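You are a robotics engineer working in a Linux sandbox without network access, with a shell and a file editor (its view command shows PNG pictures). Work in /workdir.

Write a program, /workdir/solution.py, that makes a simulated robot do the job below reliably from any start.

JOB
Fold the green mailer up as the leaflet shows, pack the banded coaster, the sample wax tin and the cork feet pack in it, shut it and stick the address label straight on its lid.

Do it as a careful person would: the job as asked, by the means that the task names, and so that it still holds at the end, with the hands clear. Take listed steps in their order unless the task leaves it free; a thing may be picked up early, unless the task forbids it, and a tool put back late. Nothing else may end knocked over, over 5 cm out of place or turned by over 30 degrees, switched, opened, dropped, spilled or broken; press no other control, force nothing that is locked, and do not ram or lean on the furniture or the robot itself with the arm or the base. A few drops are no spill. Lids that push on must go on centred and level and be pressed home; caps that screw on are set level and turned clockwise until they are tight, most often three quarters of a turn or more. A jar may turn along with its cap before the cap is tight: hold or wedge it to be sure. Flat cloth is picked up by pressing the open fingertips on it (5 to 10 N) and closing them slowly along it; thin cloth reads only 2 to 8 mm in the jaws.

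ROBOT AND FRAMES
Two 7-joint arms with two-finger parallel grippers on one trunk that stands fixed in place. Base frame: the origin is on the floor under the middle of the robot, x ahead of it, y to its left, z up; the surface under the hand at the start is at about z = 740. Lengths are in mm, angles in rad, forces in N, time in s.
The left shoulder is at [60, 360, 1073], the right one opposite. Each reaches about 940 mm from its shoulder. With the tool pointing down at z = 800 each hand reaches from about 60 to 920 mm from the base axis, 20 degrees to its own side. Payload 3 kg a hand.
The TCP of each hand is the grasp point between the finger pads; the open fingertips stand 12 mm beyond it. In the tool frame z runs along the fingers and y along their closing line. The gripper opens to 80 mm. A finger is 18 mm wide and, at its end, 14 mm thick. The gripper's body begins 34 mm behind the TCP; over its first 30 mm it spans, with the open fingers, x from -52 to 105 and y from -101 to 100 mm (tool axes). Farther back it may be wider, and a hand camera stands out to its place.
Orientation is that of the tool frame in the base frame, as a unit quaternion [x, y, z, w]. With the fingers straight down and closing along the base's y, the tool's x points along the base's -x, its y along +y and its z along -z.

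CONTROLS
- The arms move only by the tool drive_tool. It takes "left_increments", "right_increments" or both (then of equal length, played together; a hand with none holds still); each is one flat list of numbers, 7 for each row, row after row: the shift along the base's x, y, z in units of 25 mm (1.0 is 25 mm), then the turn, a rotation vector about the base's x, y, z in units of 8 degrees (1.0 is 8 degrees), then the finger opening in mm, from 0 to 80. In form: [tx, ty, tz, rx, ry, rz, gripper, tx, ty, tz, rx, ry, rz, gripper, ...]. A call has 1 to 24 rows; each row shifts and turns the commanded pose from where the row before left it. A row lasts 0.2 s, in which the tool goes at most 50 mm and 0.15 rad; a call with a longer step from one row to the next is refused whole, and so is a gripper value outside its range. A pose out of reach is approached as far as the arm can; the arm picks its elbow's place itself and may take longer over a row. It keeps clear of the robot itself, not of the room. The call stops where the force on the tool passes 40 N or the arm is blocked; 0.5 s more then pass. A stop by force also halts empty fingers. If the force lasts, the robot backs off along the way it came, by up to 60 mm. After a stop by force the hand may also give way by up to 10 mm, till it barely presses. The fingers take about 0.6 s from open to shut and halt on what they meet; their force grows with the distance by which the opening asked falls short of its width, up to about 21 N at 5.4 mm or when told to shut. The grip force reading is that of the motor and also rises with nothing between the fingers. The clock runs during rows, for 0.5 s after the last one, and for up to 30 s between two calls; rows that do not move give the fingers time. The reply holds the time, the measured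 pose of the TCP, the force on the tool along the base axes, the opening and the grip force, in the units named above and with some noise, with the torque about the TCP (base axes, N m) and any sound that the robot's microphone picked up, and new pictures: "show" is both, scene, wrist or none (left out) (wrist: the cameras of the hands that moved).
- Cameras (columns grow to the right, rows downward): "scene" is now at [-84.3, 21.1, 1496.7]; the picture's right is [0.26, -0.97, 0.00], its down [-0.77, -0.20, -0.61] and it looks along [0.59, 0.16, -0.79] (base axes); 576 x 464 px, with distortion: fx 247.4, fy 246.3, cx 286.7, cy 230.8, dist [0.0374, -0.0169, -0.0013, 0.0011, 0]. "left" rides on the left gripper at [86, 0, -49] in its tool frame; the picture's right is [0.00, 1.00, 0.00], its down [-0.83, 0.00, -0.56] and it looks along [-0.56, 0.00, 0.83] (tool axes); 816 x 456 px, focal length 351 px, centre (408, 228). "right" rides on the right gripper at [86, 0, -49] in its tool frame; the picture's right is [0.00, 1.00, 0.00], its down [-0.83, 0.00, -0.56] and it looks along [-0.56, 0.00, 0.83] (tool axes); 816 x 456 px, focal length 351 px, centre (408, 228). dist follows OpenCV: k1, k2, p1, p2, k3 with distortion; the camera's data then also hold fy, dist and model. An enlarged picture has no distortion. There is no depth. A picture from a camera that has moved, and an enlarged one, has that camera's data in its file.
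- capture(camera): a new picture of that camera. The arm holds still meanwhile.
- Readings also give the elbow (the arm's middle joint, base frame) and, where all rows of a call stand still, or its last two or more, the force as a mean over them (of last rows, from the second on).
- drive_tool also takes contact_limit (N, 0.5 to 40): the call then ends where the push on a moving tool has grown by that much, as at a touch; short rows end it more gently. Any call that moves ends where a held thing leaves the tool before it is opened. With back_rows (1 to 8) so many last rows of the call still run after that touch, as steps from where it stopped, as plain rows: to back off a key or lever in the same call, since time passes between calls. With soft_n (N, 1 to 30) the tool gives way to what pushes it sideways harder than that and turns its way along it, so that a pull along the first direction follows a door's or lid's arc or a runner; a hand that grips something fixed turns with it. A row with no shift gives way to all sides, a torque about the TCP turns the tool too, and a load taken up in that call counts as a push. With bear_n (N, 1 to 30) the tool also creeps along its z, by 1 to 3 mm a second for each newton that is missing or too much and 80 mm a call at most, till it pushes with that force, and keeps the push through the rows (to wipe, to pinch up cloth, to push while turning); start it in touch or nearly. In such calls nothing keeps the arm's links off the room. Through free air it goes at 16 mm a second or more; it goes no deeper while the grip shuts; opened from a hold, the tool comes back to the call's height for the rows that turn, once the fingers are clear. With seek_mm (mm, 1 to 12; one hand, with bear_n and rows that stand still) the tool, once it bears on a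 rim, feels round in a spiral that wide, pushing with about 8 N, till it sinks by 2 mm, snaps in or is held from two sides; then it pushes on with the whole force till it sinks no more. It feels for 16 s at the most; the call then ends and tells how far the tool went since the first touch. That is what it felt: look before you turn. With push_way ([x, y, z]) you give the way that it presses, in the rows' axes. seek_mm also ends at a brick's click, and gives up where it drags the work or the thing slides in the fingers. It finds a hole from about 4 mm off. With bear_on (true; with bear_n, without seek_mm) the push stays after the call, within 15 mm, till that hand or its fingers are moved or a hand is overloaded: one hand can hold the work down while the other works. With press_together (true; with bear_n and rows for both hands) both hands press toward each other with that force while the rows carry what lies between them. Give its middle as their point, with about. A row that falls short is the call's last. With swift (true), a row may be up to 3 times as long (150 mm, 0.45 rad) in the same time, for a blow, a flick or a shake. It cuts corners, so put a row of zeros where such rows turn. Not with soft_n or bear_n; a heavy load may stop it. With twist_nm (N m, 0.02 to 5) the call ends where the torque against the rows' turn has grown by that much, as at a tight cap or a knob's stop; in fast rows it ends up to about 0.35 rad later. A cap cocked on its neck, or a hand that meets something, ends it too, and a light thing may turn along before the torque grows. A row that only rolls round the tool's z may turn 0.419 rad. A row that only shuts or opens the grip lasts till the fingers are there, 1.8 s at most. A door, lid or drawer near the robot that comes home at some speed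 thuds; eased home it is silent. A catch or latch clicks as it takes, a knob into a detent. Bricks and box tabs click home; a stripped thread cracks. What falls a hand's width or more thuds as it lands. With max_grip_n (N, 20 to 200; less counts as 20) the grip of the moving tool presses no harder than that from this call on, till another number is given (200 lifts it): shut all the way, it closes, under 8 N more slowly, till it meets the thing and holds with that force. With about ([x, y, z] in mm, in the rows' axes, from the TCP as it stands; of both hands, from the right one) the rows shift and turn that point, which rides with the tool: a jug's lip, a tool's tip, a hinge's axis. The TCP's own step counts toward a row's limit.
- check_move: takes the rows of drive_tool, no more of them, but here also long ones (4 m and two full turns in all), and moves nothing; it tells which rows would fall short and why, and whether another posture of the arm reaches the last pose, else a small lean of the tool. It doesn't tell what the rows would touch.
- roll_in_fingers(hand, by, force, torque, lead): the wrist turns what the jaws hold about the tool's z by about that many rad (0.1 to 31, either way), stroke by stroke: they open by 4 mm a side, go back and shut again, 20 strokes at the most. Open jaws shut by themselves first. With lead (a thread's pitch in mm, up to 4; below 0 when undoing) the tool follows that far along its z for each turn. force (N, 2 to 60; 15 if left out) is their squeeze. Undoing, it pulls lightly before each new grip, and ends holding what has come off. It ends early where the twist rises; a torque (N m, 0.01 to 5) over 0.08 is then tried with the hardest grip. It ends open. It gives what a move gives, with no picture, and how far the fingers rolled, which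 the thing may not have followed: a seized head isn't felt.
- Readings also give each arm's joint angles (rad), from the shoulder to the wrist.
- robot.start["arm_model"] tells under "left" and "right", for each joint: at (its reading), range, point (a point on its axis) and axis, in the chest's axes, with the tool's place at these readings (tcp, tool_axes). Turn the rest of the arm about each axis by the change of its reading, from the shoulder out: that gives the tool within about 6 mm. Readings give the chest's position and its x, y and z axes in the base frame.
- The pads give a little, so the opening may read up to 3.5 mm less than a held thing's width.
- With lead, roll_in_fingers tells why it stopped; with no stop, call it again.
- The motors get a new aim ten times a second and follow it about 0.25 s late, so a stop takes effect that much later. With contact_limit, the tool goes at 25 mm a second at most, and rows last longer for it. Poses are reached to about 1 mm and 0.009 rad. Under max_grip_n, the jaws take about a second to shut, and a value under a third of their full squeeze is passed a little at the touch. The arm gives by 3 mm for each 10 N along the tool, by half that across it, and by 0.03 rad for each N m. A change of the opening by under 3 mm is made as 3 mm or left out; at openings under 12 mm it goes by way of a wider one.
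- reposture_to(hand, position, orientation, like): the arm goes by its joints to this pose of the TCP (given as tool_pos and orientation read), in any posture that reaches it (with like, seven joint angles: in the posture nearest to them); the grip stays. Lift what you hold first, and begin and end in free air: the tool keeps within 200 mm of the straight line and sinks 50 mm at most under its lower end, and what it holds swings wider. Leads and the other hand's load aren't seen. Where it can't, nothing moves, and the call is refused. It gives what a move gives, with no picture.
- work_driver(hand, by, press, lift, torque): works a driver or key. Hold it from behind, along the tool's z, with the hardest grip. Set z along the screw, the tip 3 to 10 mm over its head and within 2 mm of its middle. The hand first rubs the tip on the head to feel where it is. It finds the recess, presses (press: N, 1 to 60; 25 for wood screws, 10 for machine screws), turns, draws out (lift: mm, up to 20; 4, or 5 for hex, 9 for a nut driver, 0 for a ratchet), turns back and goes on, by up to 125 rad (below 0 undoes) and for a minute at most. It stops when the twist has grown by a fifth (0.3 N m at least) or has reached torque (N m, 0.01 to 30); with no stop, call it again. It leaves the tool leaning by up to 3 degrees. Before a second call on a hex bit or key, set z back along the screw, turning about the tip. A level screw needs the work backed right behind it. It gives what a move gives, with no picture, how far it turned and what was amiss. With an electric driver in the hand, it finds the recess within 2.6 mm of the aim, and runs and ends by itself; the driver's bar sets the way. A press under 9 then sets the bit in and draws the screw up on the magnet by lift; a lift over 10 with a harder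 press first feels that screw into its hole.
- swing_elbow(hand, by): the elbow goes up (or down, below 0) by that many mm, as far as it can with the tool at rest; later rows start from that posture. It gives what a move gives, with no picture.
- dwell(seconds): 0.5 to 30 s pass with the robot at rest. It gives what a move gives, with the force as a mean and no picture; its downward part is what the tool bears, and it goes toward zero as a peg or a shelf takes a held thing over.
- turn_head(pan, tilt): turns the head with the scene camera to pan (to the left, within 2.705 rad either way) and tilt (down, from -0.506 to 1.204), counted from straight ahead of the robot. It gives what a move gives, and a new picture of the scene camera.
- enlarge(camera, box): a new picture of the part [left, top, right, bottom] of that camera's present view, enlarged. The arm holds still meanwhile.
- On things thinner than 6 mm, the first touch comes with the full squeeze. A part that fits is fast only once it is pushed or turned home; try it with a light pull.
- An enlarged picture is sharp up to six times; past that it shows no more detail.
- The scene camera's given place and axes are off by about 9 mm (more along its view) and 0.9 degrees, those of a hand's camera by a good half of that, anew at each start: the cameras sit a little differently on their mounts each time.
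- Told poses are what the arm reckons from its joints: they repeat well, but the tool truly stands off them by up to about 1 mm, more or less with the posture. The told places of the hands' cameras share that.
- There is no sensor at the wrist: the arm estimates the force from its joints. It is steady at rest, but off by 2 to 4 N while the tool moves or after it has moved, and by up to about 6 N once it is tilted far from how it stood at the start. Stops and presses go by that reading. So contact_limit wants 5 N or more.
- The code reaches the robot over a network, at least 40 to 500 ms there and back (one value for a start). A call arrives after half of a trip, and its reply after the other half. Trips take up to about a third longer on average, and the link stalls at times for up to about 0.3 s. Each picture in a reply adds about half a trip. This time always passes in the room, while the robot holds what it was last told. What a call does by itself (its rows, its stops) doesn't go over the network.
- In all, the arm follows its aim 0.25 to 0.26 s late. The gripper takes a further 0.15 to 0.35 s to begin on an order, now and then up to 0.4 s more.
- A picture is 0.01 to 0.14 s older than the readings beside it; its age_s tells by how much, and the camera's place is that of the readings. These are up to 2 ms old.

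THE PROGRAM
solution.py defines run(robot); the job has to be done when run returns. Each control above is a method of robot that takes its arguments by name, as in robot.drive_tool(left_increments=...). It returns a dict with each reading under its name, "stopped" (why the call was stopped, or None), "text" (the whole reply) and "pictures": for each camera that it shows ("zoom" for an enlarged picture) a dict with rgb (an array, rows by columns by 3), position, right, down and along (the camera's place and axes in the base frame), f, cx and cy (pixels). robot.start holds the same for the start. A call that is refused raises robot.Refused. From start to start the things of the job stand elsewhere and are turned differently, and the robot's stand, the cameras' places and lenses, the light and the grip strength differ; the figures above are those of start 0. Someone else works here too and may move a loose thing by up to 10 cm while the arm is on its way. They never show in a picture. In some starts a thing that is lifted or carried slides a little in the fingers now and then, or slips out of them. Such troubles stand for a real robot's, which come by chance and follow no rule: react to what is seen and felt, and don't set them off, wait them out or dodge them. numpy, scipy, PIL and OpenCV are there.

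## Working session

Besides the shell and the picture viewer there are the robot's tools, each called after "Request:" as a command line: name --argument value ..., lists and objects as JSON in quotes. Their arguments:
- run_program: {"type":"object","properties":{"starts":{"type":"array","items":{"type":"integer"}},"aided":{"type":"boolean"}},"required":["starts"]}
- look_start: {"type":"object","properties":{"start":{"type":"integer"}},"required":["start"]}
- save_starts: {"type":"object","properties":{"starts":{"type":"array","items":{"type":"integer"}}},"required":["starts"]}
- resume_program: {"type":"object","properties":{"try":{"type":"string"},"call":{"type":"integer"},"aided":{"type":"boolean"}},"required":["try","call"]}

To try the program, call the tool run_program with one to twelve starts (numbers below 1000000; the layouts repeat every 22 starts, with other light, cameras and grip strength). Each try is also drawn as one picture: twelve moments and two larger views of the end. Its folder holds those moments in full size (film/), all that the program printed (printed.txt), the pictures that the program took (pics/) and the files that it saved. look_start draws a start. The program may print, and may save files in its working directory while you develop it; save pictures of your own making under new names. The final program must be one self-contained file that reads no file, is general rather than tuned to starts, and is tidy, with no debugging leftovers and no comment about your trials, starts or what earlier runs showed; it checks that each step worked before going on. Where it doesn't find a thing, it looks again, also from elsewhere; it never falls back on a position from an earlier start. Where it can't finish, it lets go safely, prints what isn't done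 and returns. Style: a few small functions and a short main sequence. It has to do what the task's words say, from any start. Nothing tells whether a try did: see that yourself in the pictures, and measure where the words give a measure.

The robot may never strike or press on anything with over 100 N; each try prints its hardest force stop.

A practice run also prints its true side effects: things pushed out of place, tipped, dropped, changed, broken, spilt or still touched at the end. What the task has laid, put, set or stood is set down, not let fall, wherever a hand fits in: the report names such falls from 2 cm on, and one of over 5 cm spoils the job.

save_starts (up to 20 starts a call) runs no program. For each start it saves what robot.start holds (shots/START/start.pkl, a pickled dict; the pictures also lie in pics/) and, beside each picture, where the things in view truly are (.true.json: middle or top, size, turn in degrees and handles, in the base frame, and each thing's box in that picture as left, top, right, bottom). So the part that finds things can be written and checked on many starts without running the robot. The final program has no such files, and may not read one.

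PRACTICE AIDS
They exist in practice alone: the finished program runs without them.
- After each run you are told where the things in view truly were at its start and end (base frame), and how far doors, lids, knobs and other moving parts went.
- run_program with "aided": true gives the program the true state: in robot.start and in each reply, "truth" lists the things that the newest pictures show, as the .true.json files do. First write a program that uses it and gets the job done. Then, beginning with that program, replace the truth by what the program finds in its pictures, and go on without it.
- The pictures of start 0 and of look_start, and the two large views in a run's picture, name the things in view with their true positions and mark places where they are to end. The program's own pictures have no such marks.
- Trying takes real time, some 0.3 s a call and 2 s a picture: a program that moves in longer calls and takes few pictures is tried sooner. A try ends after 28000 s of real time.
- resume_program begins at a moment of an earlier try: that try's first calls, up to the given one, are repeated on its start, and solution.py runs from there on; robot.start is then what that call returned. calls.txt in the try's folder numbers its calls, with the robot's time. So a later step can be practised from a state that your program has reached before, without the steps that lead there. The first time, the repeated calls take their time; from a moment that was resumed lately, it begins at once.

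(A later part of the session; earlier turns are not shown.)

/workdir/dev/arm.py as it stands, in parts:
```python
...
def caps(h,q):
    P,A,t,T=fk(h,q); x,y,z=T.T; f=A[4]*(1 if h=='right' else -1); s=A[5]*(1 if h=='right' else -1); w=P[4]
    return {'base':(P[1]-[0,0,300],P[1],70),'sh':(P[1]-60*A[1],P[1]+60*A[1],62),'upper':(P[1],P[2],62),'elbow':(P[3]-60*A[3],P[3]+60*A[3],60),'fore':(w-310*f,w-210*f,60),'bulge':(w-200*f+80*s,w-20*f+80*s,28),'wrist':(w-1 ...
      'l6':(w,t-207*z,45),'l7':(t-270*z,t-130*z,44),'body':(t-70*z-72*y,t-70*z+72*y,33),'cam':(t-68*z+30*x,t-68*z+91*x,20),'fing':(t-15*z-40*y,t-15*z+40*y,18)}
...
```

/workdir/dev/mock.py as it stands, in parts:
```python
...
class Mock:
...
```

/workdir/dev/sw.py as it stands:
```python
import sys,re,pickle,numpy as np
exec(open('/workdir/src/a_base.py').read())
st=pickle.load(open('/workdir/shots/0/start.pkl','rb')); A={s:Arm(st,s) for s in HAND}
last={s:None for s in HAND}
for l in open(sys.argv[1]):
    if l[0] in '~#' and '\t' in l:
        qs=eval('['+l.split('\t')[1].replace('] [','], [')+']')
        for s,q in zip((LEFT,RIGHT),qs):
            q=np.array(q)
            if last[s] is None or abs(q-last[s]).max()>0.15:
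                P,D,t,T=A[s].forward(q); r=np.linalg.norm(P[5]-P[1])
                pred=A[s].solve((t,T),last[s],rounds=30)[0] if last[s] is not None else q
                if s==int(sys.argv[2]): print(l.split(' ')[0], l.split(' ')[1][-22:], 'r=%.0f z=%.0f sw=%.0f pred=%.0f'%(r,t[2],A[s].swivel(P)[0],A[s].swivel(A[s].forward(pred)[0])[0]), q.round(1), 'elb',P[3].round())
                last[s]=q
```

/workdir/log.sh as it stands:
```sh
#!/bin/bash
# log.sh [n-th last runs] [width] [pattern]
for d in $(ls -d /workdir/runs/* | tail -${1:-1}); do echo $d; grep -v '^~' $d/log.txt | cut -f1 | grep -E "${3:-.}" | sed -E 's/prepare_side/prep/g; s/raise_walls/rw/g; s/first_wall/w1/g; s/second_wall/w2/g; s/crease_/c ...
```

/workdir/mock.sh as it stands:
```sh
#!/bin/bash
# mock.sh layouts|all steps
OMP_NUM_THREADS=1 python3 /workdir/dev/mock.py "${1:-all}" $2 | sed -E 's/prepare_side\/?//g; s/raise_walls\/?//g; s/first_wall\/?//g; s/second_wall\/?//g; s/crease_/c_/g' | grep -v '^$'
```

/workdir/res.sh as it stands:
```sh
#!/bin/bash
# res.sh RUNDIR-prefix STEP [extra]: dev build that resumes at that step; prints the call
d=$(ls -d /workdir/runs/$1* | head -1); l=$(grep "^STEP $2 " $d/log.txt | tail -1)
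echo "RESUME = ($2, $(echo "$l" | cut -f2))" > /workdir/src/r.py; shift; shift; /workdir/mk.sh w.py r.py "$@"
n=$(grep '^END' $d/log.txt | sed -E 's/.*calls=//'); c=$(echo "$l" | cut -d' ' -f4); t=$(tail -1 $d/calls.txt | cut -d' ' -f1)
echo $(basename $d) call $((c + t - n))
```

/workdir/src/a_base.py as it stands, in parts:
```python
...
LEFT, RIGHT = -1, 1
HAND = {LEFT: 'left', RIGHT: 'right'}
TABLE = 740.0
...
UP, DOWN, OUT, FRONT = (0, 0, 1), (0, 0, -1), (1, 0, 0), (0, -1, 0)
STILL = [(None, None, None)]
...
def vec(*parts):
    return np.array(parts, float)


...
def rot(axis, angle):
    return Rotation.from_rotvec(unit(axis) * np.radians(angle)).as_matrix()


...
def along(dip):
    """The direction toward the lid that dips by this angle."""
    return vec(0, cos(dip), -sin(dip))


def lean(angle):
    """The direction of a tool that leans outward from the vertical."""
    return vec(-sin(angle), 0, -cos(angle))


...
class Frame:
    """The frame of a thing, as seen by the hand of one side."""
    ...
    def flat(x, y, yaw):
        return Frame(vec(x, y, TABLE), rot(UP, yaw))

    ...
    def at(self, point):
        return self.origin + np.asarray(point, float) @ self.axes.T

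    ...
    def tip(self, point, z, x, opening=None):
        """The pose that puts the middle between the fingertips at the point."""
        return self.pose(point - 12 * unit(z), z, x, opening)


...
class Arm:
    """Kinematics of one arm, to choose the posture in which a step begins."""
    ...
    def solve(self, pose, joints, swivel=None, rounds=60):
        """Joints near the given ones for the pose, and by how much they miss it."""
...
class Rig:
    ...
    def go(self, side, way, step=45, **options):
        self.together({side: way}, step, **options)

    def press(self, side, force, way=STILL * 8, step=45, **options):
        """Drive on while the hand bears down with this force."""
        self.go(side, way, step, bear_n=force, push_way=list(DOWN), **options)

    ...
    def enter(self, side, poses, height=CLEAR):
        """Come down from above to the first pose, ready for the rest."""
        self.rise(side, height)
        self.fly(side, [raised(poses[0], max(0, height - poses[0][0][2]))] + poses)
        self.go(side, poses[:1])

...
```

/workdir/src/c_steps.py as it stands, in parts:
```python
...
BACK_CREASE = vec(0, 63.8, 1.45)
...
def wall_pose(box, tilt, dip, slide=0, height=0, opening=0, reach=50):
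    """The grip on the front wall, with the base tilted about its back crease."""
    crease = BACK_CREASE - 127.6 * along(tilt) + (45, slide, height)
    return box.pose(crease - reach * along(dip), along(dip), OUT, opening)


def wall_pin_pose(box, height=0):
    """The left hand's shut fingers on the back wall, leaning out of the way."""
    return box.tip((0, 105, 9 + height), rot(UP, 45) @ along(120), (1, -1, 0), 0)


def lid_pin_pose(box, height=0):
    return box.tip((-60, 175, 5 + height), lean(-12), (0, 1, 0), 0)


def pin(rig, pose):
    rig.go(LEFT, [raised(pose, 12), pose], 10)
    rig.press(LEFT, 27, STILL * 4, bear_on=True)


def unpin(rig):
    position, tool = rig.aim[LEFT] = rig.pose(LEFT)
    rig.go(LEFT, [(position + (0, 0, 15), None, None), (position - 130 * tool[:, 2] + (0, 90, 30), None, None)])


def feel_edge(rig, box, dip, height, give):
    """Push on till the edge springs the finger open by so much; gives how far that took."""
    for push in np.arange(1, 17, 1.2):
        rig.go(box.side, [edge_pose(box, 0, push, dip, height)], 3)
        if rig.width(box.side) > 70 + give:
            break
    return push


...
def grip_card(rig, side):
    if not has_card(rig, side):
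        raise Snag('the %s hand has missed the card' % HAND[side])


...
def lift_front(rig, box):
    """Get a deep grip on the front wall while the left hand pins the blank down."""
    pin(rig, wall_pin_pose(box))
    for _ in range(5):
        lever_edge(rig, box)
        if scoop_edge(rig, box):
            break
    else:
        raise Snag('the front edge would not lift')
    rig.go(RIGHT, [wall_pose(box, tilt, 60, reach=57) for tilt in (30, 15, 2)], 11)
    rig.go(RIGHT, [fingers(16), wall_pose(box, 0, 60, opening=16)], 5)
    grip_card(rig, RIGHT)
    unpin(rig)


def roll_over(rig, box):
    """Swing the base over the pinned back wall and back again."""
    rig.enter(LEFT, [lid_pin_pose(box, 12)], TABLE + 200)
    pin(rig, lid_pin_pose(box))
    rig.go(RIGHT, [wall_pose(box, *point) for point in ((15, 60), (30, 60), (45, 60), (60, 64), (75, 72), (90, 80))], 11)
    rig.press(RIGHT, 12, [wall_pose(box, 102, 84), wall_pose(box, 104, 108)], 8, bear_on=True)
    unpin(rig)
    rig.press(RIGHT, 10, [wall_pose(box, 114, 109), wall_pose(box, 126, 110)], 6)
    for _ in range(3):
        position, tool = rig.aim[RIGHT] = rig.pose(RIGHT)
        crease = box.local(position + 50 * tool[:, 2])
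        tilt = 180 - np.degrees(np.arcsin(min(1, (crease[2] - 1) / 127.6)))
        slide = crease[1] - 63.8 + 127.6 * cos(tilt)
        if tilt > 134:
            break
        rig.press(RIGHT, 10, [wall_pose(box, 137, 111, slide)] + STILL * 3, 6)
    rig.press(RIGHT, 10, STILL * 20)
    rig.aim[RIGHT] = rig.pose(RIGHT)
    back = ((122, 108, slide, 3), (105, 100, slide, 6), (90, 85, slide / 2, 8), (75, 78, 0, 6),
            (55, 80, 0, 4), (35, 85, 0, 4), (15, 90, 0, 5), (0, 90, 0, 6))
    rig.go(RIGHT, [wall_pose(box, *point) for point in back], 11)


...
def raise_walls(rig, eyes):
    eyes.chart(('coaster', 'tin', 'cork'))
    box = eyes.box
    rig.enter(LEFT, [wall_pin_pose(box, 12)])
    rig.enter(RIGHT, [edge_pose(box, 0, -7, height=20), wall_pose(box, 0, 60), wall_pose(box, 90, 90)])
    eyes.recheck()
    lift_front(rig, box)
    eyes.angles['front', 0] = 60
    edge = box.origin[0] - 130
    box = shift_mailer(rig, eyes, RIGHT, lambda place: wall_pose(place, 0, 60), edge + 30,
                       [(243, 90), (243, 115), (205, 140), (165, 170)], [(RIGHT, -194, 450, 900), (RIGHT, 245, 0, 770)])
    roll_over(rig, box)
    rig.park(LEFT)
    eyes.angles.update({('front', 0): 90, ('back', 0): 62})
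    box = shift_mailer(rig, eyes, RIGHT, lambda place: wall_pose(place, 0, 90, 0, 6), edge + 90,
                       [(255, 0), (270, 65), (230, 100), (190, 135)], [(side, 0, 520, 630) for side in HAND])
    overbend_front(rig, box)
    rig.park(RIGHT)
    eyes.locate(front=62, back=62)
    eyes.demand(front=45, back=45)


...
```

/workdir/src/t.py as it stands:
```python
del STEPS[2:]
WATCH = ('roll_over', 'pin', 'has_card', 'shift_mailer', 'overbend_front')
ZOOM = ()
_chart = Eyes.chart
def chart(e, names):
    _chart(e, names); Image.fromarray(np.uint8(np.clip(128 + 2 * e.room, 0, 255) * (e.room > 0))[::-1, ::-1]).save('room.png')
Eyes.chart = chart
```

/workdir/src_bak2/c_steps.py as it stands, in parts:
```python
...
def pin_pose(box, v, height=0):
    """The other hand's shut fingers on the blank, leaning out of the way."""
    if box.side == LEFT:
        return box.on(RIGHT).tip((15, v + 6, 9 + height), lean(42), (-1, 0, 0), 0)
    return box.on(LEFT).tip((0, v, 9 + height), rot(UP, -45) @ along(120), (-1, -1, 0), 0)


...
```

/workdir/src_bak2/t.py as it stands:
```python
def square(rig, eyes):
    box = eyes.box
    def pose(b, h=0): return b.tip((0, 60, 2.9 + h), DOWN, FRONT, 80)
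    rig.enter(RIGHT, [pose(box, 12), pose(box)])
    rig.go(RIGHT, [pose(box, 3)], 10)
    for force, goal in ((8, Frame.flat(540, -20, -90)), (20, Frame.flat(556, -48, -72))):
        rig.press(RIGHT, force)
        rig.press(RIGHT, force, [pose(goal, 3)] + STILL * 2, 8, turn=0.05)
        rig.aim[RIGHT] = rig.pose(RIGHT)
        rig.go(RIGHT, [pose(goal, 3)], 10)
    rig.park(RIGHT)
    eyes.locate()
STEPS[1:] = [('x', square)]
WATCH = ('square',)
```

Request:
run_program --starts '[22,27]' --aided true

```text
start 22: the program ran to its end; ended at 161 s after 88 calls; force stops 1, the hardest at 40 N; side effects: pk box front is still touched; pk box lid is still touched; picture: runs/127_start22/film.png
truly, at the start (base frame, mm): green mailer middle [469.0, 180.0, 741.0], turned -64.0 degrees; banded coaster middle [320.0, 432.0, 791.0], turned -90.0 degrees; green mailer inside top [473.0, 182.0, 743.0], turned -64.0 degrees; sample wax tin middle [639.0, 539.0, 748.0], turned -21.0 degrees; cork feet pack middle [426.0, 489.0, 748.0], turned -139.0 degrees; address label middle [408.0, -210.0, 815.0], turned -100.0 degrees; green mailer right front ear middle [440.0, 22.0, 741.0], turned to -0.0 degrees (shut 90.0, open 0.0); green mailer front wall middle [382.0, 137.0, 741.0], turned to 0.0 degrees (shut 90.0, open 0.0); coaster stand middle [320.0, 432.0, 748.0], turned -54.0 degrees; green mailer right outer wall middle [530.0, 57.0, 741.0], turned to 0.0 degrees (shut 90.0, open 0.0); green mailer right wall top middle [546.0, 24.0, 741.0], turned to 0.0 degrees (shut 90.0, open 0.0); green mailer left inner wall middle [376.0, 368.0, 741.0], turned to 0.0 degrees (shut 90.0, open 0.0); green mailer right inner wall middle [562.0,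 -9.0, 741.0], turned to 0.0 degrees (shut 90.0, open 0.0); green mailer left wall top middle [392.0, 336.0, 741.0], turned to 0.0 degrees (shut 90.0, open 0.0); green mailer right back ear middle [612.0, 107.0, 741.0], turned to 0.0 degrees (shut 90.0, open 0.0); green mailer left back ear middle [498.0, 338.0, 741.0], turned to 0.0 degrees (shut 90.0, open 0.0)
truly, at the end (base frame, mm): green mailer middle [480.0, 149.0, 818.0], turned -89.0 degrees; banded coaster middle [320.0, 432.0, 791.0], turned -90.0 degrees; sample wax tin middle [639.0, 539.0, 748.0], turned -21.0 degrees; cork feet pack middle [426.0, 489.0, 748.0], turned -139.0 degrees; address label middle [408.0, -210.0, 815.0], turned -100.0 degrees; green mailer front wall middle [450.0, 155.0, 910.0], turned to 10.0 degrees (shut 90.0, open 0.0); green mailer left lid wing middle [632.0, 263.0, 742.0], turned to 3.8 degrees (shut 90.0, open 0.0); green mailer lid middle [633.0, 146.0, 748.0], turned to 8.9 degrees (shut 90.0, open 0.0); green mailer right front ear middle [452.0, 26.0, 918.0], turned to -0.0 degrees (shut 90.0, open 0.0); green mailer back wall middle [537.0, 145.0, 753.0], turned to 59.2 degrees (shut 90.0, open 0.0); green mailer left back ear middle [534.0, 274.0, 746.0], turned to 2.8 degrees (shut 90.0, open 0.0); green mailer tuck flap middle [725.0, 148.0, 748.0], turned to 0.5 degrees (shut 90.0, open 0.0); green mailer right outer wall middle [483.0, 12.0, 828.0], turned to 0.4 degrees (shut 90.0, open 0.0); green mailer left outer wall middle [479.0, 286.0, 809.0], turned to 0.2 degrees (shut 90.0, open 0.0); green mailer right wall top middle [483.0, -24.0, 830.0], turned to -0.0 degrees (shut 90.0, open 0.0); green mailer left front ear middle [448.0, 283.0, 900.0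], turned to -1.3 degrees (shut 90.0, open 0.0)
truly, parts that move: green mailer right front ear turns from 90 (shut) to 0 (open) degrees: -0 at the start, -0 to -0 on the way, -0 at the end; green mailer front wall turns from 90 (shut) to 0 (open) degrees: 0 at the start, 0 to 56 on the way, 10 at the end; green mailer right outer wall turns from 90 (shut) to 0 (open) degrees: 0 at the start, 0 to 1.4 on the way, 0.4 at the end; green mailer right wall top turns from 90 (shut) to 0 (open) degrees: 0 at the start, 0 to 0 on the way, -0 at the end; green mailer left inner wall turns from 90 (shut) to 0 (open) degrees: 0 at the start, 0 to 0 on the way, -0 at the end; green mailer right inner wall turns from 90 (shut) to 0 (open) degrees: 0 at the start, 0 to 0 on the way, -0 at the end; green mailer left wall top turns from 90 (shut) to 0 (open) degrees: 0 at the start, 0 to 0 on the way, -0 at the end; green mailer right back ear turns from 90 (shut) to 0 (open) degrees: 0 at the start, 0 to 0.1 on the way, 0.1 at the end

start 27: the program ran to its end; ended at 132 s after 90 calls; force stops 1, the hardest at 40 N; side effects: pk box front is still touched; pk box lid is still touched; pk box left front ear is still touched; picture: runs/127_start27/film.png
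truly, at the start (base frame, mm): green mailer middle [527.0, -107.0, 741.0], turned -69.0 degrees; banded coaster middle [553.0, 320.0, 791.0], turned -90.0 degrees; green mailer inside top [531.0, -106.0, 743.0], turned -69.0 degrees; sample wax tin middle [553.0, 146.0, 748.0], turned 117.0 degrees; cork feet pack middle [635.0, 194.0, 748.0], turned -90.0 degrees; address label middle [499.0, -471.0, 815.0], turned -102.0 degrees; green mailer left inner wall middle [451.0, 88.0, 741.0], turned to 0.0 degrees (shut 90.0, open 0.0); green mailer left wall top middle [464.0, 54.0, 741.0], turned to 0.0 degrees (shut 90.0, open 0.0); green mailer left back ear middle [570.0, 48.0, 741.0], turned to 0.0 degrees (shut 90.0, open 0.0); green mailer left outer wall middle [477.0, 20.0, 741.0], turned to 0.0 degrees (shut 90.0, open 0.0); green mailer left lid wing middle [665.0, 73.0, 741.0], turned to 0.0 degrees (shut 90.0, open 0.0); coaster stand middle [553.0, 320.0, 748.0], turned -91.0 degrees; green mailer left front ear middle [391.0, -23.0, 741.0], turned to -0.0 degrees (shut 90.0, open 0.0); green mailer back wall middle [618.0, -72.0, 741.0], turned to -0.0 degrees (shut 90.0, open 0.0); label feeder middle [525.0, -476.0, 777.0], turned -102.0 degrees; green mailer right front ear middle [485.0, -262.0, 741.0], turned to -0.0 degrees (shut 90.0, open 0.0)
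truly, at the end (base frame, mm): green mailer middle [515.0, -58.0, 806.0], turned -83.0 degrees; banded coaster middle [553.0, 320.0, 791.0], turned -90.0 degrees; green mailer inside top [517.0, -58.0, 802.0], turned -83.0 degrees; cork feet pack middle [635.0, 194.0, 748.0], turned -90.0 degrees; address label middle [499.0, -471.0, 815.0], turned -102.0 degrees; green mailer front wall middle [514.0, -58.0, 902.0], turned to 16.3 degrees (shut 90.0, open 0.0); green mailer left lid wing middle [636.0, 75.0, 742.0], turned to 1.3 degrees (shut 90.0, open 0.0); green mailer lid middle [650.0, -42.0, 742.0], turned to 0.4 degrees (shut 90.0, open 0.0); green mailer right front ear middle [530.0, -186.0, 902.0], turned to -0.0 degrees (shut 90.0, open 0.0); green mailer back wall middle [555.0, -53.0, 742.0], turned to 83.7 degrees (shut 90.0, open 0.0); green mailer left back ear middle [538.0, 74.0, 742.0], turned to 1.1 degrees (shut 90.0, open 0.0); green mailer tuck flap middle [741.0, -30.0, 742.0], turned to 0.3 degrees (shut 90.0, open 0.0); green mailer right outer wall middle [532.0, -194.0, 806.0], turned to 0.5 degrees (shut 90.0, open 0.0); green mailer left outer wall middle [498.0, 78.0, 806.0], turned to 0.1 degrees (shut 90.0, open 0.0); green mailer left front ear middle [475.0, 50.0, 906.0], turned to -64.6 degrees (shut 90.0, open 0.0); green mailer right wall top middle [537.0, -231.0, 806.0], turned to -0.0 degrees (shut 90.0, open 0.0)
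truly, parts that move: green mailer left inner wall turns from 90 (shut) to 0 (open) degrees: 0 at the start, 0 to 0 on the way, 0 at the end; green mailer left wall top turns from 90 (shut) to 0 (open) degrees: 0 at the start, 0 to 0 on the way, 0 at the end; green mailer left back ear turns from 90 (shut) to 0 (open) degrees: 0 at the start, 0 to 3.5 on the way, 1.1 at the end; green mailer left outer wall turns from 90 (shut) to 0 (open) degrees: 0 at the start, 0 to 1.3 on the way, 0.1 at the end; green mailer left lid wing turns from 90 (shut) to 0 (open) degrees: 0 at the start, 0 to 3.8 on the way, 1.3 at the end; green mailer left front ear turns from 90 (shut) to 0 (open) degrees: -0 at the start, -64.6 to -0 on the way, -64.6 at the end; green mailer back wall turns from 90 (shut) to 0 (open) degrees: -0 at the start, -0 to 83.7 on the way, 83.7 at the end; green mailer right front ear turns from 90 (shut) to 0 (open) degrees: -0 at the start, -0 to -0 on the way, -0 at the end
```

```bash
cd /workdir; ./log.sh 2 190; python3 -c "
from PIL import Image
import numpy as np
a=[Image.open('runs/127_start%d/%s'%(k,n)).convert('RGB').resize((600,420)) for k in (22,27) for n in ('room.png','z01.png')]
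Image.fromarray(np.vstack([np.hstack(a[:2]),np.hstack(a[2:])])).save('pics/x.png')"
```

```text
/workdir/runs/127_start22
STEP 0 call 3 t=10 survey 
@28 survey locate at [484.52, 167.64, -63.53] err [17.9  8.5  0.5] mis 9 
STEP 1 call 29 t=58 rw 
@30 rw/chart find coaster [324.7 432.6] -55 err [4.7 0.6] -1.5
@31 rw/chart find tin [639.8 538.5] -90 err [ 0.8 -0.5] 21.0
@32 rw/chart find cork [435. 495.] -49 err [9. 6.] -0.5
@37 rw locate at [468.58, 178.86, -63.73] err [ 0.5 -0.7 -0.2] mis 0 
#41 rw/lift_front:2 |  | [469, 180, 741] -64.0 0 L [-1 -1 -2] 0.0 R [ 0  1 -1] 70.0 
#43 rw/lift_front:2 |  | [469, 180, 742] -64.0 0 L [-5 -8 28] 0.0 R [-1  1  0] 70.0 
#66 rw/lift_front:5 | BW=46 FW=11 | [489, 189, 788] -64.0 46 L [-3 -1 27] 0.0 R [ 0  0 -1] 2.6 
#70 rw/lift_front:11 | BW=6 FW=48 | [471, 180, 748] -64.0 6 L [-3 -2 28] 0.0 R [-4 12  1] 3.5 
#73 rw/shift_mailer:4 | BW=8 FW=55 | [413, 160, 746] -96.0 4 L [-2  1 -2] 0.0 R [-1  1  0] 2.6 
#75 rw/roll_over:2 | BW=8 FW=55 | [414, 160, 747] -96.0 5 L [-3  0 -2] 0.0 R [0 0 0] 2.6 
#78 rw/roll_over:2 | BW=8 FW=55 | [414, 160, 747] -96.0 5 L [-2 -1  2] 0.0 R [2 0 1] 2.6 
#80 rw/roll_over:3 | BW=5 FW=55 | [414, 160, 747] -96.0 5 L [-1 -1  6] 0.0 R [2 1 2] 2.6 
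#82 rw/roll_over:3 | BW=5 FW=54 | [414, 160, 747] -96.0 5 L [-6 -6 26] 0.0 R [2 2 1] 2.6 
#84 NOTE rw/roll_over:4 ['the left forearm leant on something, up to 21 N', 'stopped in row 24 (left hand): the force on the tool passed its limit at 40 N (the readings are from after the st
#84 rw/roll_over:4 | BW=59 FW=10 LBE=3 LLW=4 L=9 | [480, 149, 818] -89.0 68 L [0 2 4] 9.7 R [-4 -2 -4] 3.7 
SNAG 87 a move was stopped: stopped in row 24 (left hand): the force on the tool passed its limit at 40 N (the readings are from after the stop); the commanded pose is now the measured one |
END t=159 calls=88
/workdir/runs/127_start27
STEP 0 call 5 t=16 survey 
@30 survey locate at [511.06, -97.93, -69.29] err [-14.2 -11.6  -0.3] mis 42 
STEP 1 call 31 t=52 rw 
@32 rw/chart find coaster [552.3 319.1] -91
@33 rw/chart find tin [553.8 146.5] -90 err [0.8 0.5] -27.0
@34 rw/chart find cork [636.  194.3] -180 err [1.  0.3] 0.0
@39 rw locate at [526.94, -107.33, -68.53] err [-0.3 -0.3  0.1] mis 0 
#43 rw/lift_front:2 |  | [527, -107, 741] -69.0 0 L [0 2 1] 0.0 R [ 0 -1 -1] 69.8 
#45 rw/lift_front:2 |  | [528, -108, 742] -69.0 0 L [-9 -3 28] 0.0 R [ 0 -1 -1] 69.8 
#66 rw/lift_front:5 | BW=46 FW=10 | [549, -100, 788] -69.0 46 L [-3  2 26] 0.0 R [  1 -11   8] 2.7 
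#70 rw/lift_front:11 | BW=6 FW=42 | [531, -107, 748] -69.0 6 L [-4  1 27] 0.0 R [-2  6 -1] 5.5 
#73 rw/shift_mailer:4 | BW=6 FW=54 | [423, -29, 746] -99.0 4 L [0 2 0] 0.0 R [0 0 0] 2.7 
#75 rw/roll_over:2 | BW=6 FW=54 | [423, -29, 746] -99.0 4 L [ 0  2 -1] 0.0 R [0 0 0] 2.7 
#78 rw/roll_over:2 | BW=6 FW=54 | [423, -29, 746] -99.0 4 L [-1  2  0] 0.0 R [-1  0  0] 2.7 
#80 rw/roll_over:3 | BW=4 FW=54 | [423, -29, 746] -99.0 4 L [-1  3  3] 0.0 R [0 0 1] 2.7 
#82 rw/roll_over:3 | BW=4 FW=54 | [423, -29, 747] -99.0 4 L [-8 -4 27] 0.0 R [0 1 0] 2.7 
#84 NOTE rw/roll_over:4 ['the left forearm leant on something, up to 15 N']
#84 rw/roll_over:4 | BW=74 LBE=4 LLW=4 L=5 | [490, -46, 816] -91.0 79 L [-8  5 29] 0.0 R [  1 -22   4] 4.7 
#86 NOTE rw/roll_over:5 ['the left forearm leant on something, up to 29 N', 'stopped in row 8 (right hand): the force on the tool passed its limit at 40 N (the readings are from after the st
#86 rw/roll_over:5 | BW=83 FW=16 LFE=-65 | [515, -58, 806] -83.0 84 L [1 3 1] 0.0 R [ 8 -3 -3] 6.6 
SNAG 89 a move was stopped: stopped in row 8 (right hand): the force on the tool passed its limit at 40 N (the readings are from after the stop); the commanded pose is now the measured one |
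END t=132 calls=90
```

View /workdir/pics/x.png

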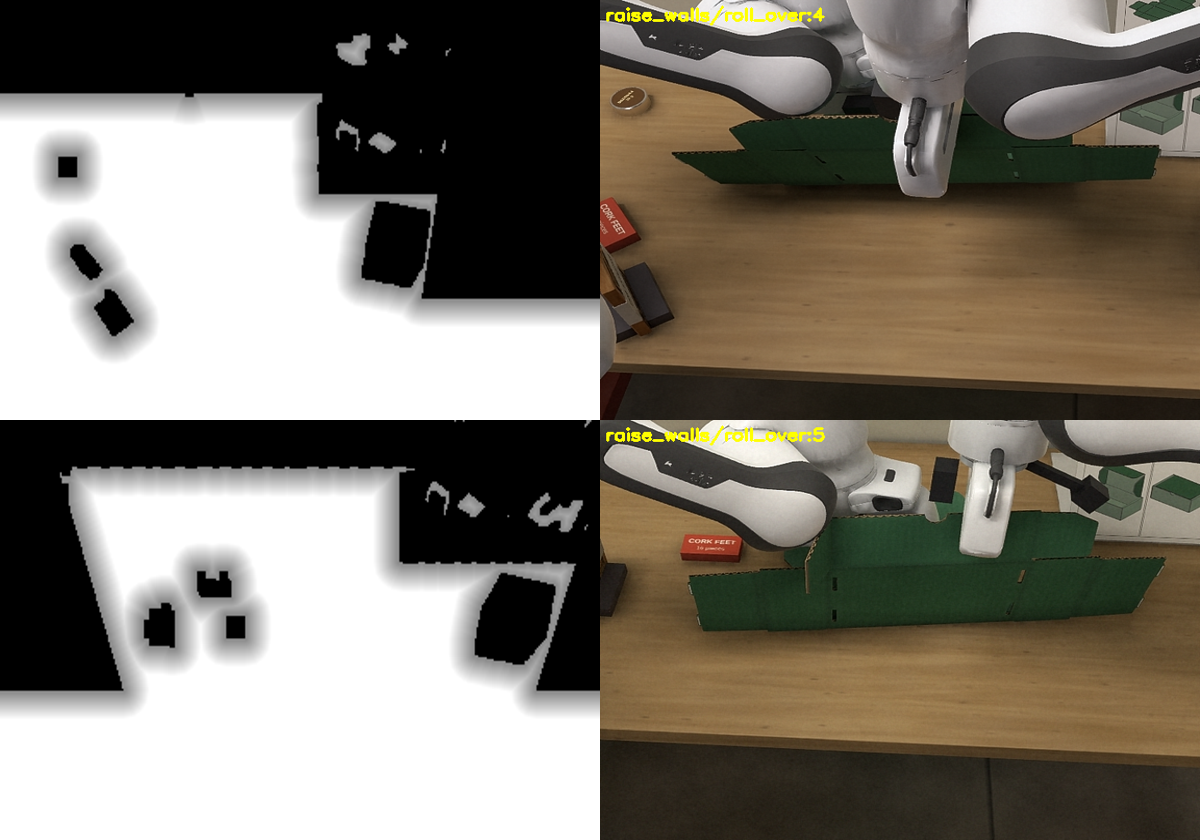

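```bash
cd /workdir; cat > dev/pin.py <<'E'
import sys; sys.path.insert(0,'/workdir/dev')
import mock; from mock import *
from arm import gap as armgap, caps, segd
exec(''.join(open('/workdir/src/'+f).read() for f in ('a_base.py','b_model.py','b_eyes.py','c_steps.py')))
m=Mock(2); arms={s:Arm(m.start,s) for s in HAND}
def pts(box,tilt,dip):
    u=np.linspace(-160,160,17); P=[]
    for r in (30,50,64): P+=[box.at(BACK_CREASE-127.6*along(tilt)-r*along(dip)+(x,0,0)) for x in u]
    P+=[box.at(BACK_CREASE-127.6*along(tilt)+(x,0,0)) for x in np.linspace(-243,243,25)]
    return np.array(P)
res=[]
for A in ((419,160,-96),(423,-29,-99),(500,-30,-93),(380,72,-90)):
  box=Frame.flat(*A); R=[]
  for t,d in ((75,72),(90,80),(104,108)):
    R.append((pts(box,t,d),arms[RIGHT].solve(wall_pose(box,t,d),vec(-0.9,0.9,1.7,2.2,-0.95,1.3,0.6),56)[0]))
  out={}
  for u,v in ((-60,175),(-60,240),(-20,240),(-80,240)):
   for back in (0,15,30):
    for o in (0,12):
     for sw in (56,35,15):
      z=rot(OUT,-back)@lean(-o); best=None
      pose=box.tip((u,v,5),z,(0,1,0),0)
      for roll in (-2.4,0.6):
        q,miss=arms[LEFT].solve(pose,vec(-0.9,0.9,1.7,2.2,-0.95,1.3,roll),sw)
        if miss<2: best=q
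      if best is None: out[u,v,back,o,sw]=(-99,)*3; continue
      K=caps('left',best); c=[]
      for X,qr in R:
        g=armgap(best,qr)[0][0]
        for n in ('elbow','fore','bulge','wrist','l6','l7'):
            a,b,r=K[n]; w=np.clip((X-a)@(b-a)/((b-a)@(b-a)),0,1)[:,None]; g=min(g,np.linalg.norm(X-a-w*(b-a),axis=1).min()-r)
        c.append(round(g))
      out[u,v,back,o,sw]=tuple(c)
  res.append(out)
keys=sorted(res[0],key=lambda k:-min(min(r[k][:2]) for r in res)-0.5*min(r[k][2] for r in res))
for k in keys[:16]+[(-60,175,0,12,56),(-60,175,0,12,35)]: print(k,[r[k] for r in res])
E
python3 dev/pin.py; python3 dev/sw.py runs/127_start27/log.txt left | tail -12
```

```text
(-80, 240, 15, 12, 35) [(107, 75, 51), (114, 84, 46), (98, 80, 48), (120, 93, 44)]
(-60, 175, 30, 12, 56) [(104, 75, 45), (110, 82, 43), (87, 74, 46), (120, 91, 41)]
(-80, 240, 15, 12, 56) [(118, 90, 45), (118, 87, 42), (94, 72, 45), (134, 92, 39)]
(-60, 175, 30, 12, 35) [(94, 60, 39), (99, 68, 47), (89, 66, 48), (103, 72, 46)]
(-80, 240, 15, 12, 15) [(95, 63, 32), (104, 71, 48), (93, 73, 52), (103, 69, 46)]
(-60, 175, 30, 12, 15) [(88, 49, 18), (91, 56, 34), (86, 59, 39), (90, 54, 29)]
(-60, 175, 15, 0, 56) [(49, 34, 10), (57, 40, 10), (48, 33, 10), (75, 43, 10)]
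(-60, 175, 15, 12, 35) [(59, 41, 4), (70, 37, 3), (68, 38, 3), (74, 35, 2)]
(-60, 175, 15, 12, 56) [(74, 35, 2), (73, 34, 0), (74, 35, 1), (73, 33, -2)]
(-80, 240, 0, 12, 15) [(58, 34, -1), (71, 40, -4), (73, 39, -5), (73, 39, -5)]
(-60, 240, 0, 0, 56) [(62, 33, -9), (68, 34, -9), (57, 32, -9), (82, 41, -5)]
(-80, 240, 0, 0, 56) [(74, 33, -9), (73, 34, -9), (63, 32, -9), (82, 40, -6)]
(-60, 240, 0, 0, 35) [(50, 32, -9), (57, 32, -9), (48, 31, -10), (77, 36, -7)]
(-80, 240, 0, 0, 35) [(65, 31, -10), (73, 32, -9), (64, 31, -10), (77, 36, -7)]
(-60, 175, 15, 0, 35) [(34, 17, 10), (42, 26, 10), (37, 20, 10), (56, 39, 10)]
(-60, 240, 0, 12, 35) [(69, 33, -9), (72, 30, -13), (73, 31, -11), (71, 30, -17)]
(-60, 175, 0, 12, 56) [(11, -24, -29), (12, -25, -29), (12, -23, -29), (18, -22, -27)]
(-60, 175, 0, 12, 35) [(12, -20, -28), (11, -23, -29), (12, -21, -29), (13, -25, -28)]Traceback (most recent call last):
  File "/workdir/dev/sw.py", line 13, in <module>
    if s==int(sys.argv[2]): print(l.split(' ')[0], l.split(' ')[1][-22:], 'r=%.0f z=%.0f sw=%.0f pred=%.0f'%(r,t[2],A[s].swivel(P)[0],A[s].swivel(A[s].forward(pred)[0])[0]), q.round(1), 'elb',P[3].round())
          ~~~^^^^^^^^^^^^^
ValueError: invalid literal for int() with base 10: 'left'
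```

```bash
cd /workdir; python3 - <<'E'
s=open('dev/pin.py').read()
s=s.replace("for u,v in ((-60,175),(-60,240),(-20,240),(-80,240)):","for u,v in ((-60,175),(0,175),(-30,200),(-60,200),(0,225),(-60,240)):").replace("for back in (0,15,30):","for back in (20,30,38):").replace("for o in (0,12):","for o in (20,45,65):").replace("for sw in (56,35,15):","for sw in (56,):")
s=s.replace("z=rot(OUT,-back)@lean(-o); best=None","z=rot(UP,o)@along(90+back); best=None").replace("z,(0,1,0),0)","z,rot(UP,o)@FRONT,0)").replace("'l6','l7'):","'l6','l7','cam','body'):")
s=s.replace("    return np.array(P)","    for r in (60,80,100,115): P+=[box.at(BACK_CREASE-r*along(tilt)+(x,0,0)) for x in np.linspace(-243,243,25)]\n    return np.array(P)").replace("+[(-60,175,0,12,56),(-60,175,0,12,35)]","")
open('dev/pin.py','w').write(s)
E
python3 dev/pin.py
```

```text
(-60, 200, 38, 45, 56) [(104, 88, 53), (104, 88, 50), (99, 84, 52), (104, 88, 46)]
(-60, 240, 38, 65, 56) [(115, 100, 49), (115, 99, 43), (102, 86, 45), (115, 96, 39)]
(-60, 200, 30, 45, 56) [(98, 81, 34), (98, 81, 31), (98, 77, 33), (98, 78, 27)]
(-60, 240, 20, 45, 56) [(108, 79, 41), (114, 85, 39), (84, 69, 42), (128, 88, 36)]
(-60, 240, 30, 65, 56) [(112, 89, 35), (112, 83, 29), (104, 74, 32), (112, 79, 24)]
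(-30, 200, 30, 45, 56) [(97, 69, 33), (98, 77, 30), (92, 71, 32), (98, 77, 26)]
(0, 225, 38, 65, 56) [(100, 77, 31), (100, 81, 26), (79, 68, 29), (100, 78, 22)]
(-60, 175, 38, 45, 56) [(79, 63, 29), (79, 63, 26), (79, 63, 27), (79, 63, 24)]
(0, 175, 38, 45, 56) [(79, 59, 21), (79, 63, 21), (78, 63, 21), (79, 63, 21)]
(-60, 175, 30, 20, 56) [(83, 55, 25), (83, 55, 25), (83, 55, 25), (83, 55, 25)]
(-60, 240, 20, 65, 56) [(106, 67, 18), (100, 64, 13), (89, 61, 16), (104, 63, 10)]
(-60, 200, 20, 20, 56) [(81, 54, 29), (87, 62, 29), (78, 52, 29), (87, 62, 27)]
(0, 225, 30, 65, 56) [(83, 56, 18), (89, 64, 14), (80, 58, 17), (97, 62, 8)]
(-60, 175, 30, 45, 56) [(73, 56, 13), (73, 56, 11), (73, 56, 12), (73, 54, 8)]
(-60, 200, 38, 65, 56) [(75, 60, 11), (75, 59, 6), (75, 60, 7), (75, 56, 3)]
(-60, 200, 20, 45, 56) [(90, 54, 12), (90, 52, 10), (89, 54, 11), (90, 51, 7)]
```

```bash
cd /workdir; python3 - <<'E'
s=open('src/c_steps.py').read()
a=s.index('def wall_pin_pose'); b=s.index('def feel_edge')
s=s[:a]+'''def pin_pose(box, u, v, height=0):
    """The left hand's shut fingers on the blank, leaning out of the way."""
    return box.tip((u, v, 9 + height), rot(UP, 45) @ along(120), (1, -1, 0), 0)


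def pin(rig, box, u, v):
    rig.go(LEFT, [pin_pose(box, u, v, 30)], 25)
    rig.go(LEFT, [pin_pose(box, u, v)], 10)
    rig.press(LEFT, 27, STILL * 4, bear_on=True)


def unpin(rig, shift):
    position, _ = rig.aim[LEFT] = rig.pose(LEFT)
    rig.go(LEFT, [(position + (0, 0, 30), None, None), (position + shift, None, None)])


'''+s[b:]
s=s.replace("pin(rig, wall_pin_pose(box))","pin(rig, box, 0, 105)").replace("    grip_card(rig, RIGHT)\n    unpin(rig)","    grip_card(rig, RIGHT)\n    unpin(rig, (0, 0, 50))")
s=s.replace("    rig.enter(LEFT, [lid_pin_pose(box, 12)], TABLE + 200)\n    pin(rig, lid_pin_pose(box))","    pin(rig, box, -60, 200)").replace("    unpin(rig)\n","    unpin(rig, (0, 150, 150))\n")
s=s.replace("[wall_pin_pose(box, 12)]","[pin_pose(box, 0, 105, 30), pin_pose(box, -60, 160)]").replace("[(RIGHT, -194, 450, 900), (RIGHT, 245, 0, 770)]","[(RIGHT, -194, 450, 900), (RIGHT, 245, 0, 770), (LEFT, 270, 0, 820)]")
open('src/c_steps.py','w').write(s)
E
./mock.sh all 1 | cut -c1-500; ./res.sh 127_start27 1 t.py
```

```text
L0 (419,160,-96) (469,120,-99) 
L1 (430,85,-96) (440,35,-96) 
L2 (441,44,-90) (471,34,-90) 
L3 (507,-56,-93) (507,-76,-90) 1.roll_over:2> l:sing 0.11
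L4 (377,72,-90) (427,2,-93) 
L5 (427,-37,-99) (487,-77,-81) 1.overbend_front:5> r:r 296
L6 (431,77,-90) (421,7,-93) 
L7 (399,69,-90) (489,69,-90) 
L8 (501,-11,-93) (501,-41,-90) 
L9 (404,66,-90) (454,26,-90) 
L10 (506,-18,-93) (556,-28,-90) 
L11 (422,53,-90) (472,-37,-90) 
127_start27 call 31
```

Request:
resume_program --try "127_start27" --call 31 --aided true

```text
start 27: the program ran to its end; ended at 166 s after 82 calls; force stops 0; side effects: none; picture: runs/128_start27/film.png
truly, at the start (base frame, mm): green mailer middle [527.0, -107.0, 741.0], turned -69.0 degrees; banded coaster middle [553.0, 320.0, 791.0], turned -90.0 degrees; green mailer inside top [531.0, -106.0, 743.0], turned -69.0 degrees; sample wax tin middle [553.0, 146.0, 748.0], turned 117.0 degrees; cork feet pack middle [635.0, 194.0, 748.0], turned -90.0 degrees; address label middle [499.0, -471.0, 815.0], turned -102.0 degrees; green mailer left inner wall middle [451.0, 88.0, 741.0], turned to 0.0 degrees (shut 90.0, open 0.0); green mailer left wall top middle [464.0, 54.0, 741.0], turned to 0.0 degrees (shut 90.0, open 0.0); green mailer left back ear middle [570.0, 48.0, 741.0], turned to 0.0 degrees (shut 90.0, open 0.0); green mailer left outer wall middle [477.0, 20.0, 741.0], turned to 0.0 degrees (shut 90.0, open 0.0); green mailer left lid wing middle [665.0, 73.0, 741.0], turned to 0.0 degrees (shut 90.0, open 0.0); coaster stand middle [553.0, 320.0, 748.0], turned -91.0 degrees; green mailer left front ear middle [391.0, -23.0, 741.0], turned to -0.0 degrees (shut 90.0, open 0.0); green mailer back wall middle [618.0, -72.0, 741.0], turned to -0.0 degrees (shut 90.0, open 0.0); label feeder middle [525.0, -476.0, 777.0], turned -102.0 degrees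; green mailer right front ear middle [485.0, -262.0, 741.0], turned to -0.0 degrees (shut 90.0, open 0.0)
truly, at the end (base frame, mm): green mailer middle [482.0, -79.0, 741.0], turned -81.0 degrees; banded coaster middle [553.0, 320.0, 791.0], turned -90.0 degrees; green mailer inside top [486.0, -78.0, 743.0], turned -81.0 degrees; sample wax tin middle [553.0, 146.0, 748.0], turned 117.0 degrees; cork feet pack middle [635.0, 194.0, 748.0], turned -90.0 degrees; address label middle [499.0, -471.0, 815.0], turned -102.0 degrees; rod pad middle [397.0, 650.0, 759.0], turned -90.0 degrees; label feeder middle [525.0, -476.0, 777.0], turned -102.0 degrees; small gauge middle [557.0, 648.0, 768.0], turned -90.0 degrees; nut board middle [487.0, 708.0, 750.0], turned -90.0 degrees
truly, parts that move: green mailer left inner wall turns from 90 (shut) to 0 (open) degrees: 0 at the start, 0 to 0 on the way, -0 at the end; green mailer left wall top turns from 90 (shut) to 0 (open) degrees: 0 at the start, 0 to 0 on the way, -0 at the end; green mailer left back ear turns from 90 (shut) to 0 (open) degrees: 0 at the start, 0 to 0.4 on the way, 0.4 at the end; green mailer left outer wall turns from 90 (shut) to 0 (open) degrees: 0 at the start, -0.8 to 1.2 on the way, 0.2 at the end; green mailer left lid wing turns from 90 (shut) to 0 (open) degrees: 0 at the start, 0 to 0.5 on the way, 0.5 at the end; green mailer left front ear turns from 90 (shut) to 0 (open) degrees: -0 at the start, -0 to -0 on the way, -0 at the end; green mailer back wall turns from 90 (shut) to 0 (open) degrees: -0 at the start, -0 to 136.1 on the way, 63.4 at the end; green mailer right front ear turns from 90 (shut) to 0 (open) degrees: -0 at the start, -0 to -0 on the way, -0 at the end
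```

```bash
cd /workdir; ./log.sh 1 190
```

```text
/workdir/runs/128_start27
STEP 1 call 1 t=54 rw 
@2 rw/chart find coaster [552.3 319.1] -91
@3 rw/chart find tin [553.8 146.5] -90 err [0.8 0.5] -27.0
@4 rw/chart find cork [636.  194.3] -180 err [1.  0.3] 0.0
@9 rw locate at [527.01, -107.31, -68.53] err [-0.3 -0.2  0.1] mis 0 
#13 rw/lift_front:2 |  | [527, -107, 741] -69.0 0 L [-1  2  1] 0.0 R [ 0  0 -1] 69.8 
#15 rw/lift_front:2 |  | [527, -107, 741] -69.0 0 L [-1  2  0] 0.0 R [ 0  0 -1] 69.8 
#17 rw/lift_front:2 |  | [528, -108, 742] -69.0 0 L [-9 -6 27] 0.0 R [-1  0 -1] 69.8 
#39 rw/lift_front:5 | BW=46 FW=11 | [549, -101, 788] -69.0 46 L [-4  1 27] 0.0 R [-3 -2 -1] 2.7 
#43 rw/lift_front:11 | BW=7 FW=40 | [531, -108, 749] -69.0 7 L [-4  0 28] 0.0 R [-1  6 -1] 6.2 
#46 rw/shift_mailer:4 | BW=9 FW=54 | [422, -29, 747] -99.0 5 L [-1  2  0] 0.0 R [1 0 0] 2.7 
#48 rw/roll_over:2 | BW=9 FW=54 | [423, -29, 747] -99.0 4 L [1 1 0] 0.0 R [1 0 0] 2.7 
#50 rw/roll_over:2 | BW=6 FW=54 L=-2 | [423, -29, 747] -99.0 5 L [-2  2  0] 0.0 R [1 1 1] 2.7 
#52 rw/roll_over:2 | BW=5 FW=54 | [423, -29, 747] -99.0 5 L [-11  -6  28] 0.0 R [1 2 0] 2.7 
#54 rw/roll_over:3 | BW=80 FW=-8 L=9 | [487, -40, 816] -99.0 89 L [-9 -4 28] 0.0 R [ 2 -6  0] 2.7 
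#56 rw/roll_over:4 | BW=107 | [506, -43, 803] -99.0 107 L [-8 -4 27] 0.0 R [ 3 -2  8] 2.7 
#58 rw/roll_over:5 | BW=108 | [506, -43, 803] -99.0 108 L [ 1  1 -1] 0.0 R [ 4  0 13] 2.7 
#60 rw/roll_over:6 | BW=128 FW=-18 | [527, -46, 792] -99.0 129 L [-1  1 -1] 0.0 R [ 0 -1  3] 2.7 
#62 rw/roll_over:15 | BW=136 FW=-26 | [523, -46, 786] -99.0 136 L [-1  1 -1] 0.0 R [ 1  3 10] 2.7 
#64 rw/roll_over:19 | BW=61 FW=43 | [432, -28, 784] -99.0 41 L [0 1 0] 0.0 R [-1 -2  3] 2.7 
#66 rw/roll_over:19 | BW=60 FW=84 | [425, -28, 747] -99.0 5 L [0 2 0] 0.0 R [0 1 1] 2.7 
#70 rw/shift_mailer:4 | BW=61 FW=82 | [488, -78, 750] -81.0 8 L [0 1 0] 0.0 R [-1 -1 -2] 2.7 
#72 rw/overbend_front:1 | BW=61 FW=89 | [488, -78, 742] -81.0 1 L [0 0 0] 0.0 R [0 0 0] 2.7 
#74 rw/overbend_front:2 | BW=61 FW=121 | [494, -77, 741] -82.0 0 L [ 0  0 -1] 0.0 R [0 0 5] 2.7 
#76 rw/overbend_front:3 | BW=63 FW=65 | [482, -79, 741] -81.0 0 L [0 2 0] 0.0 R [ 1  0 -2] 56.2 
#78 rw/overbend_front:5 | BW=63 FW=65 | [482, -79, 741] -81.0 0 L [0 1 1] 0.0 R [ 0 -1 -2] 56.2 
@81 rw locate at [482.04, -78.53, -81.08] err [-0.5  0.1 -0.1] mis 0 FW=59 BW=64 
END t=166 calls=82
```

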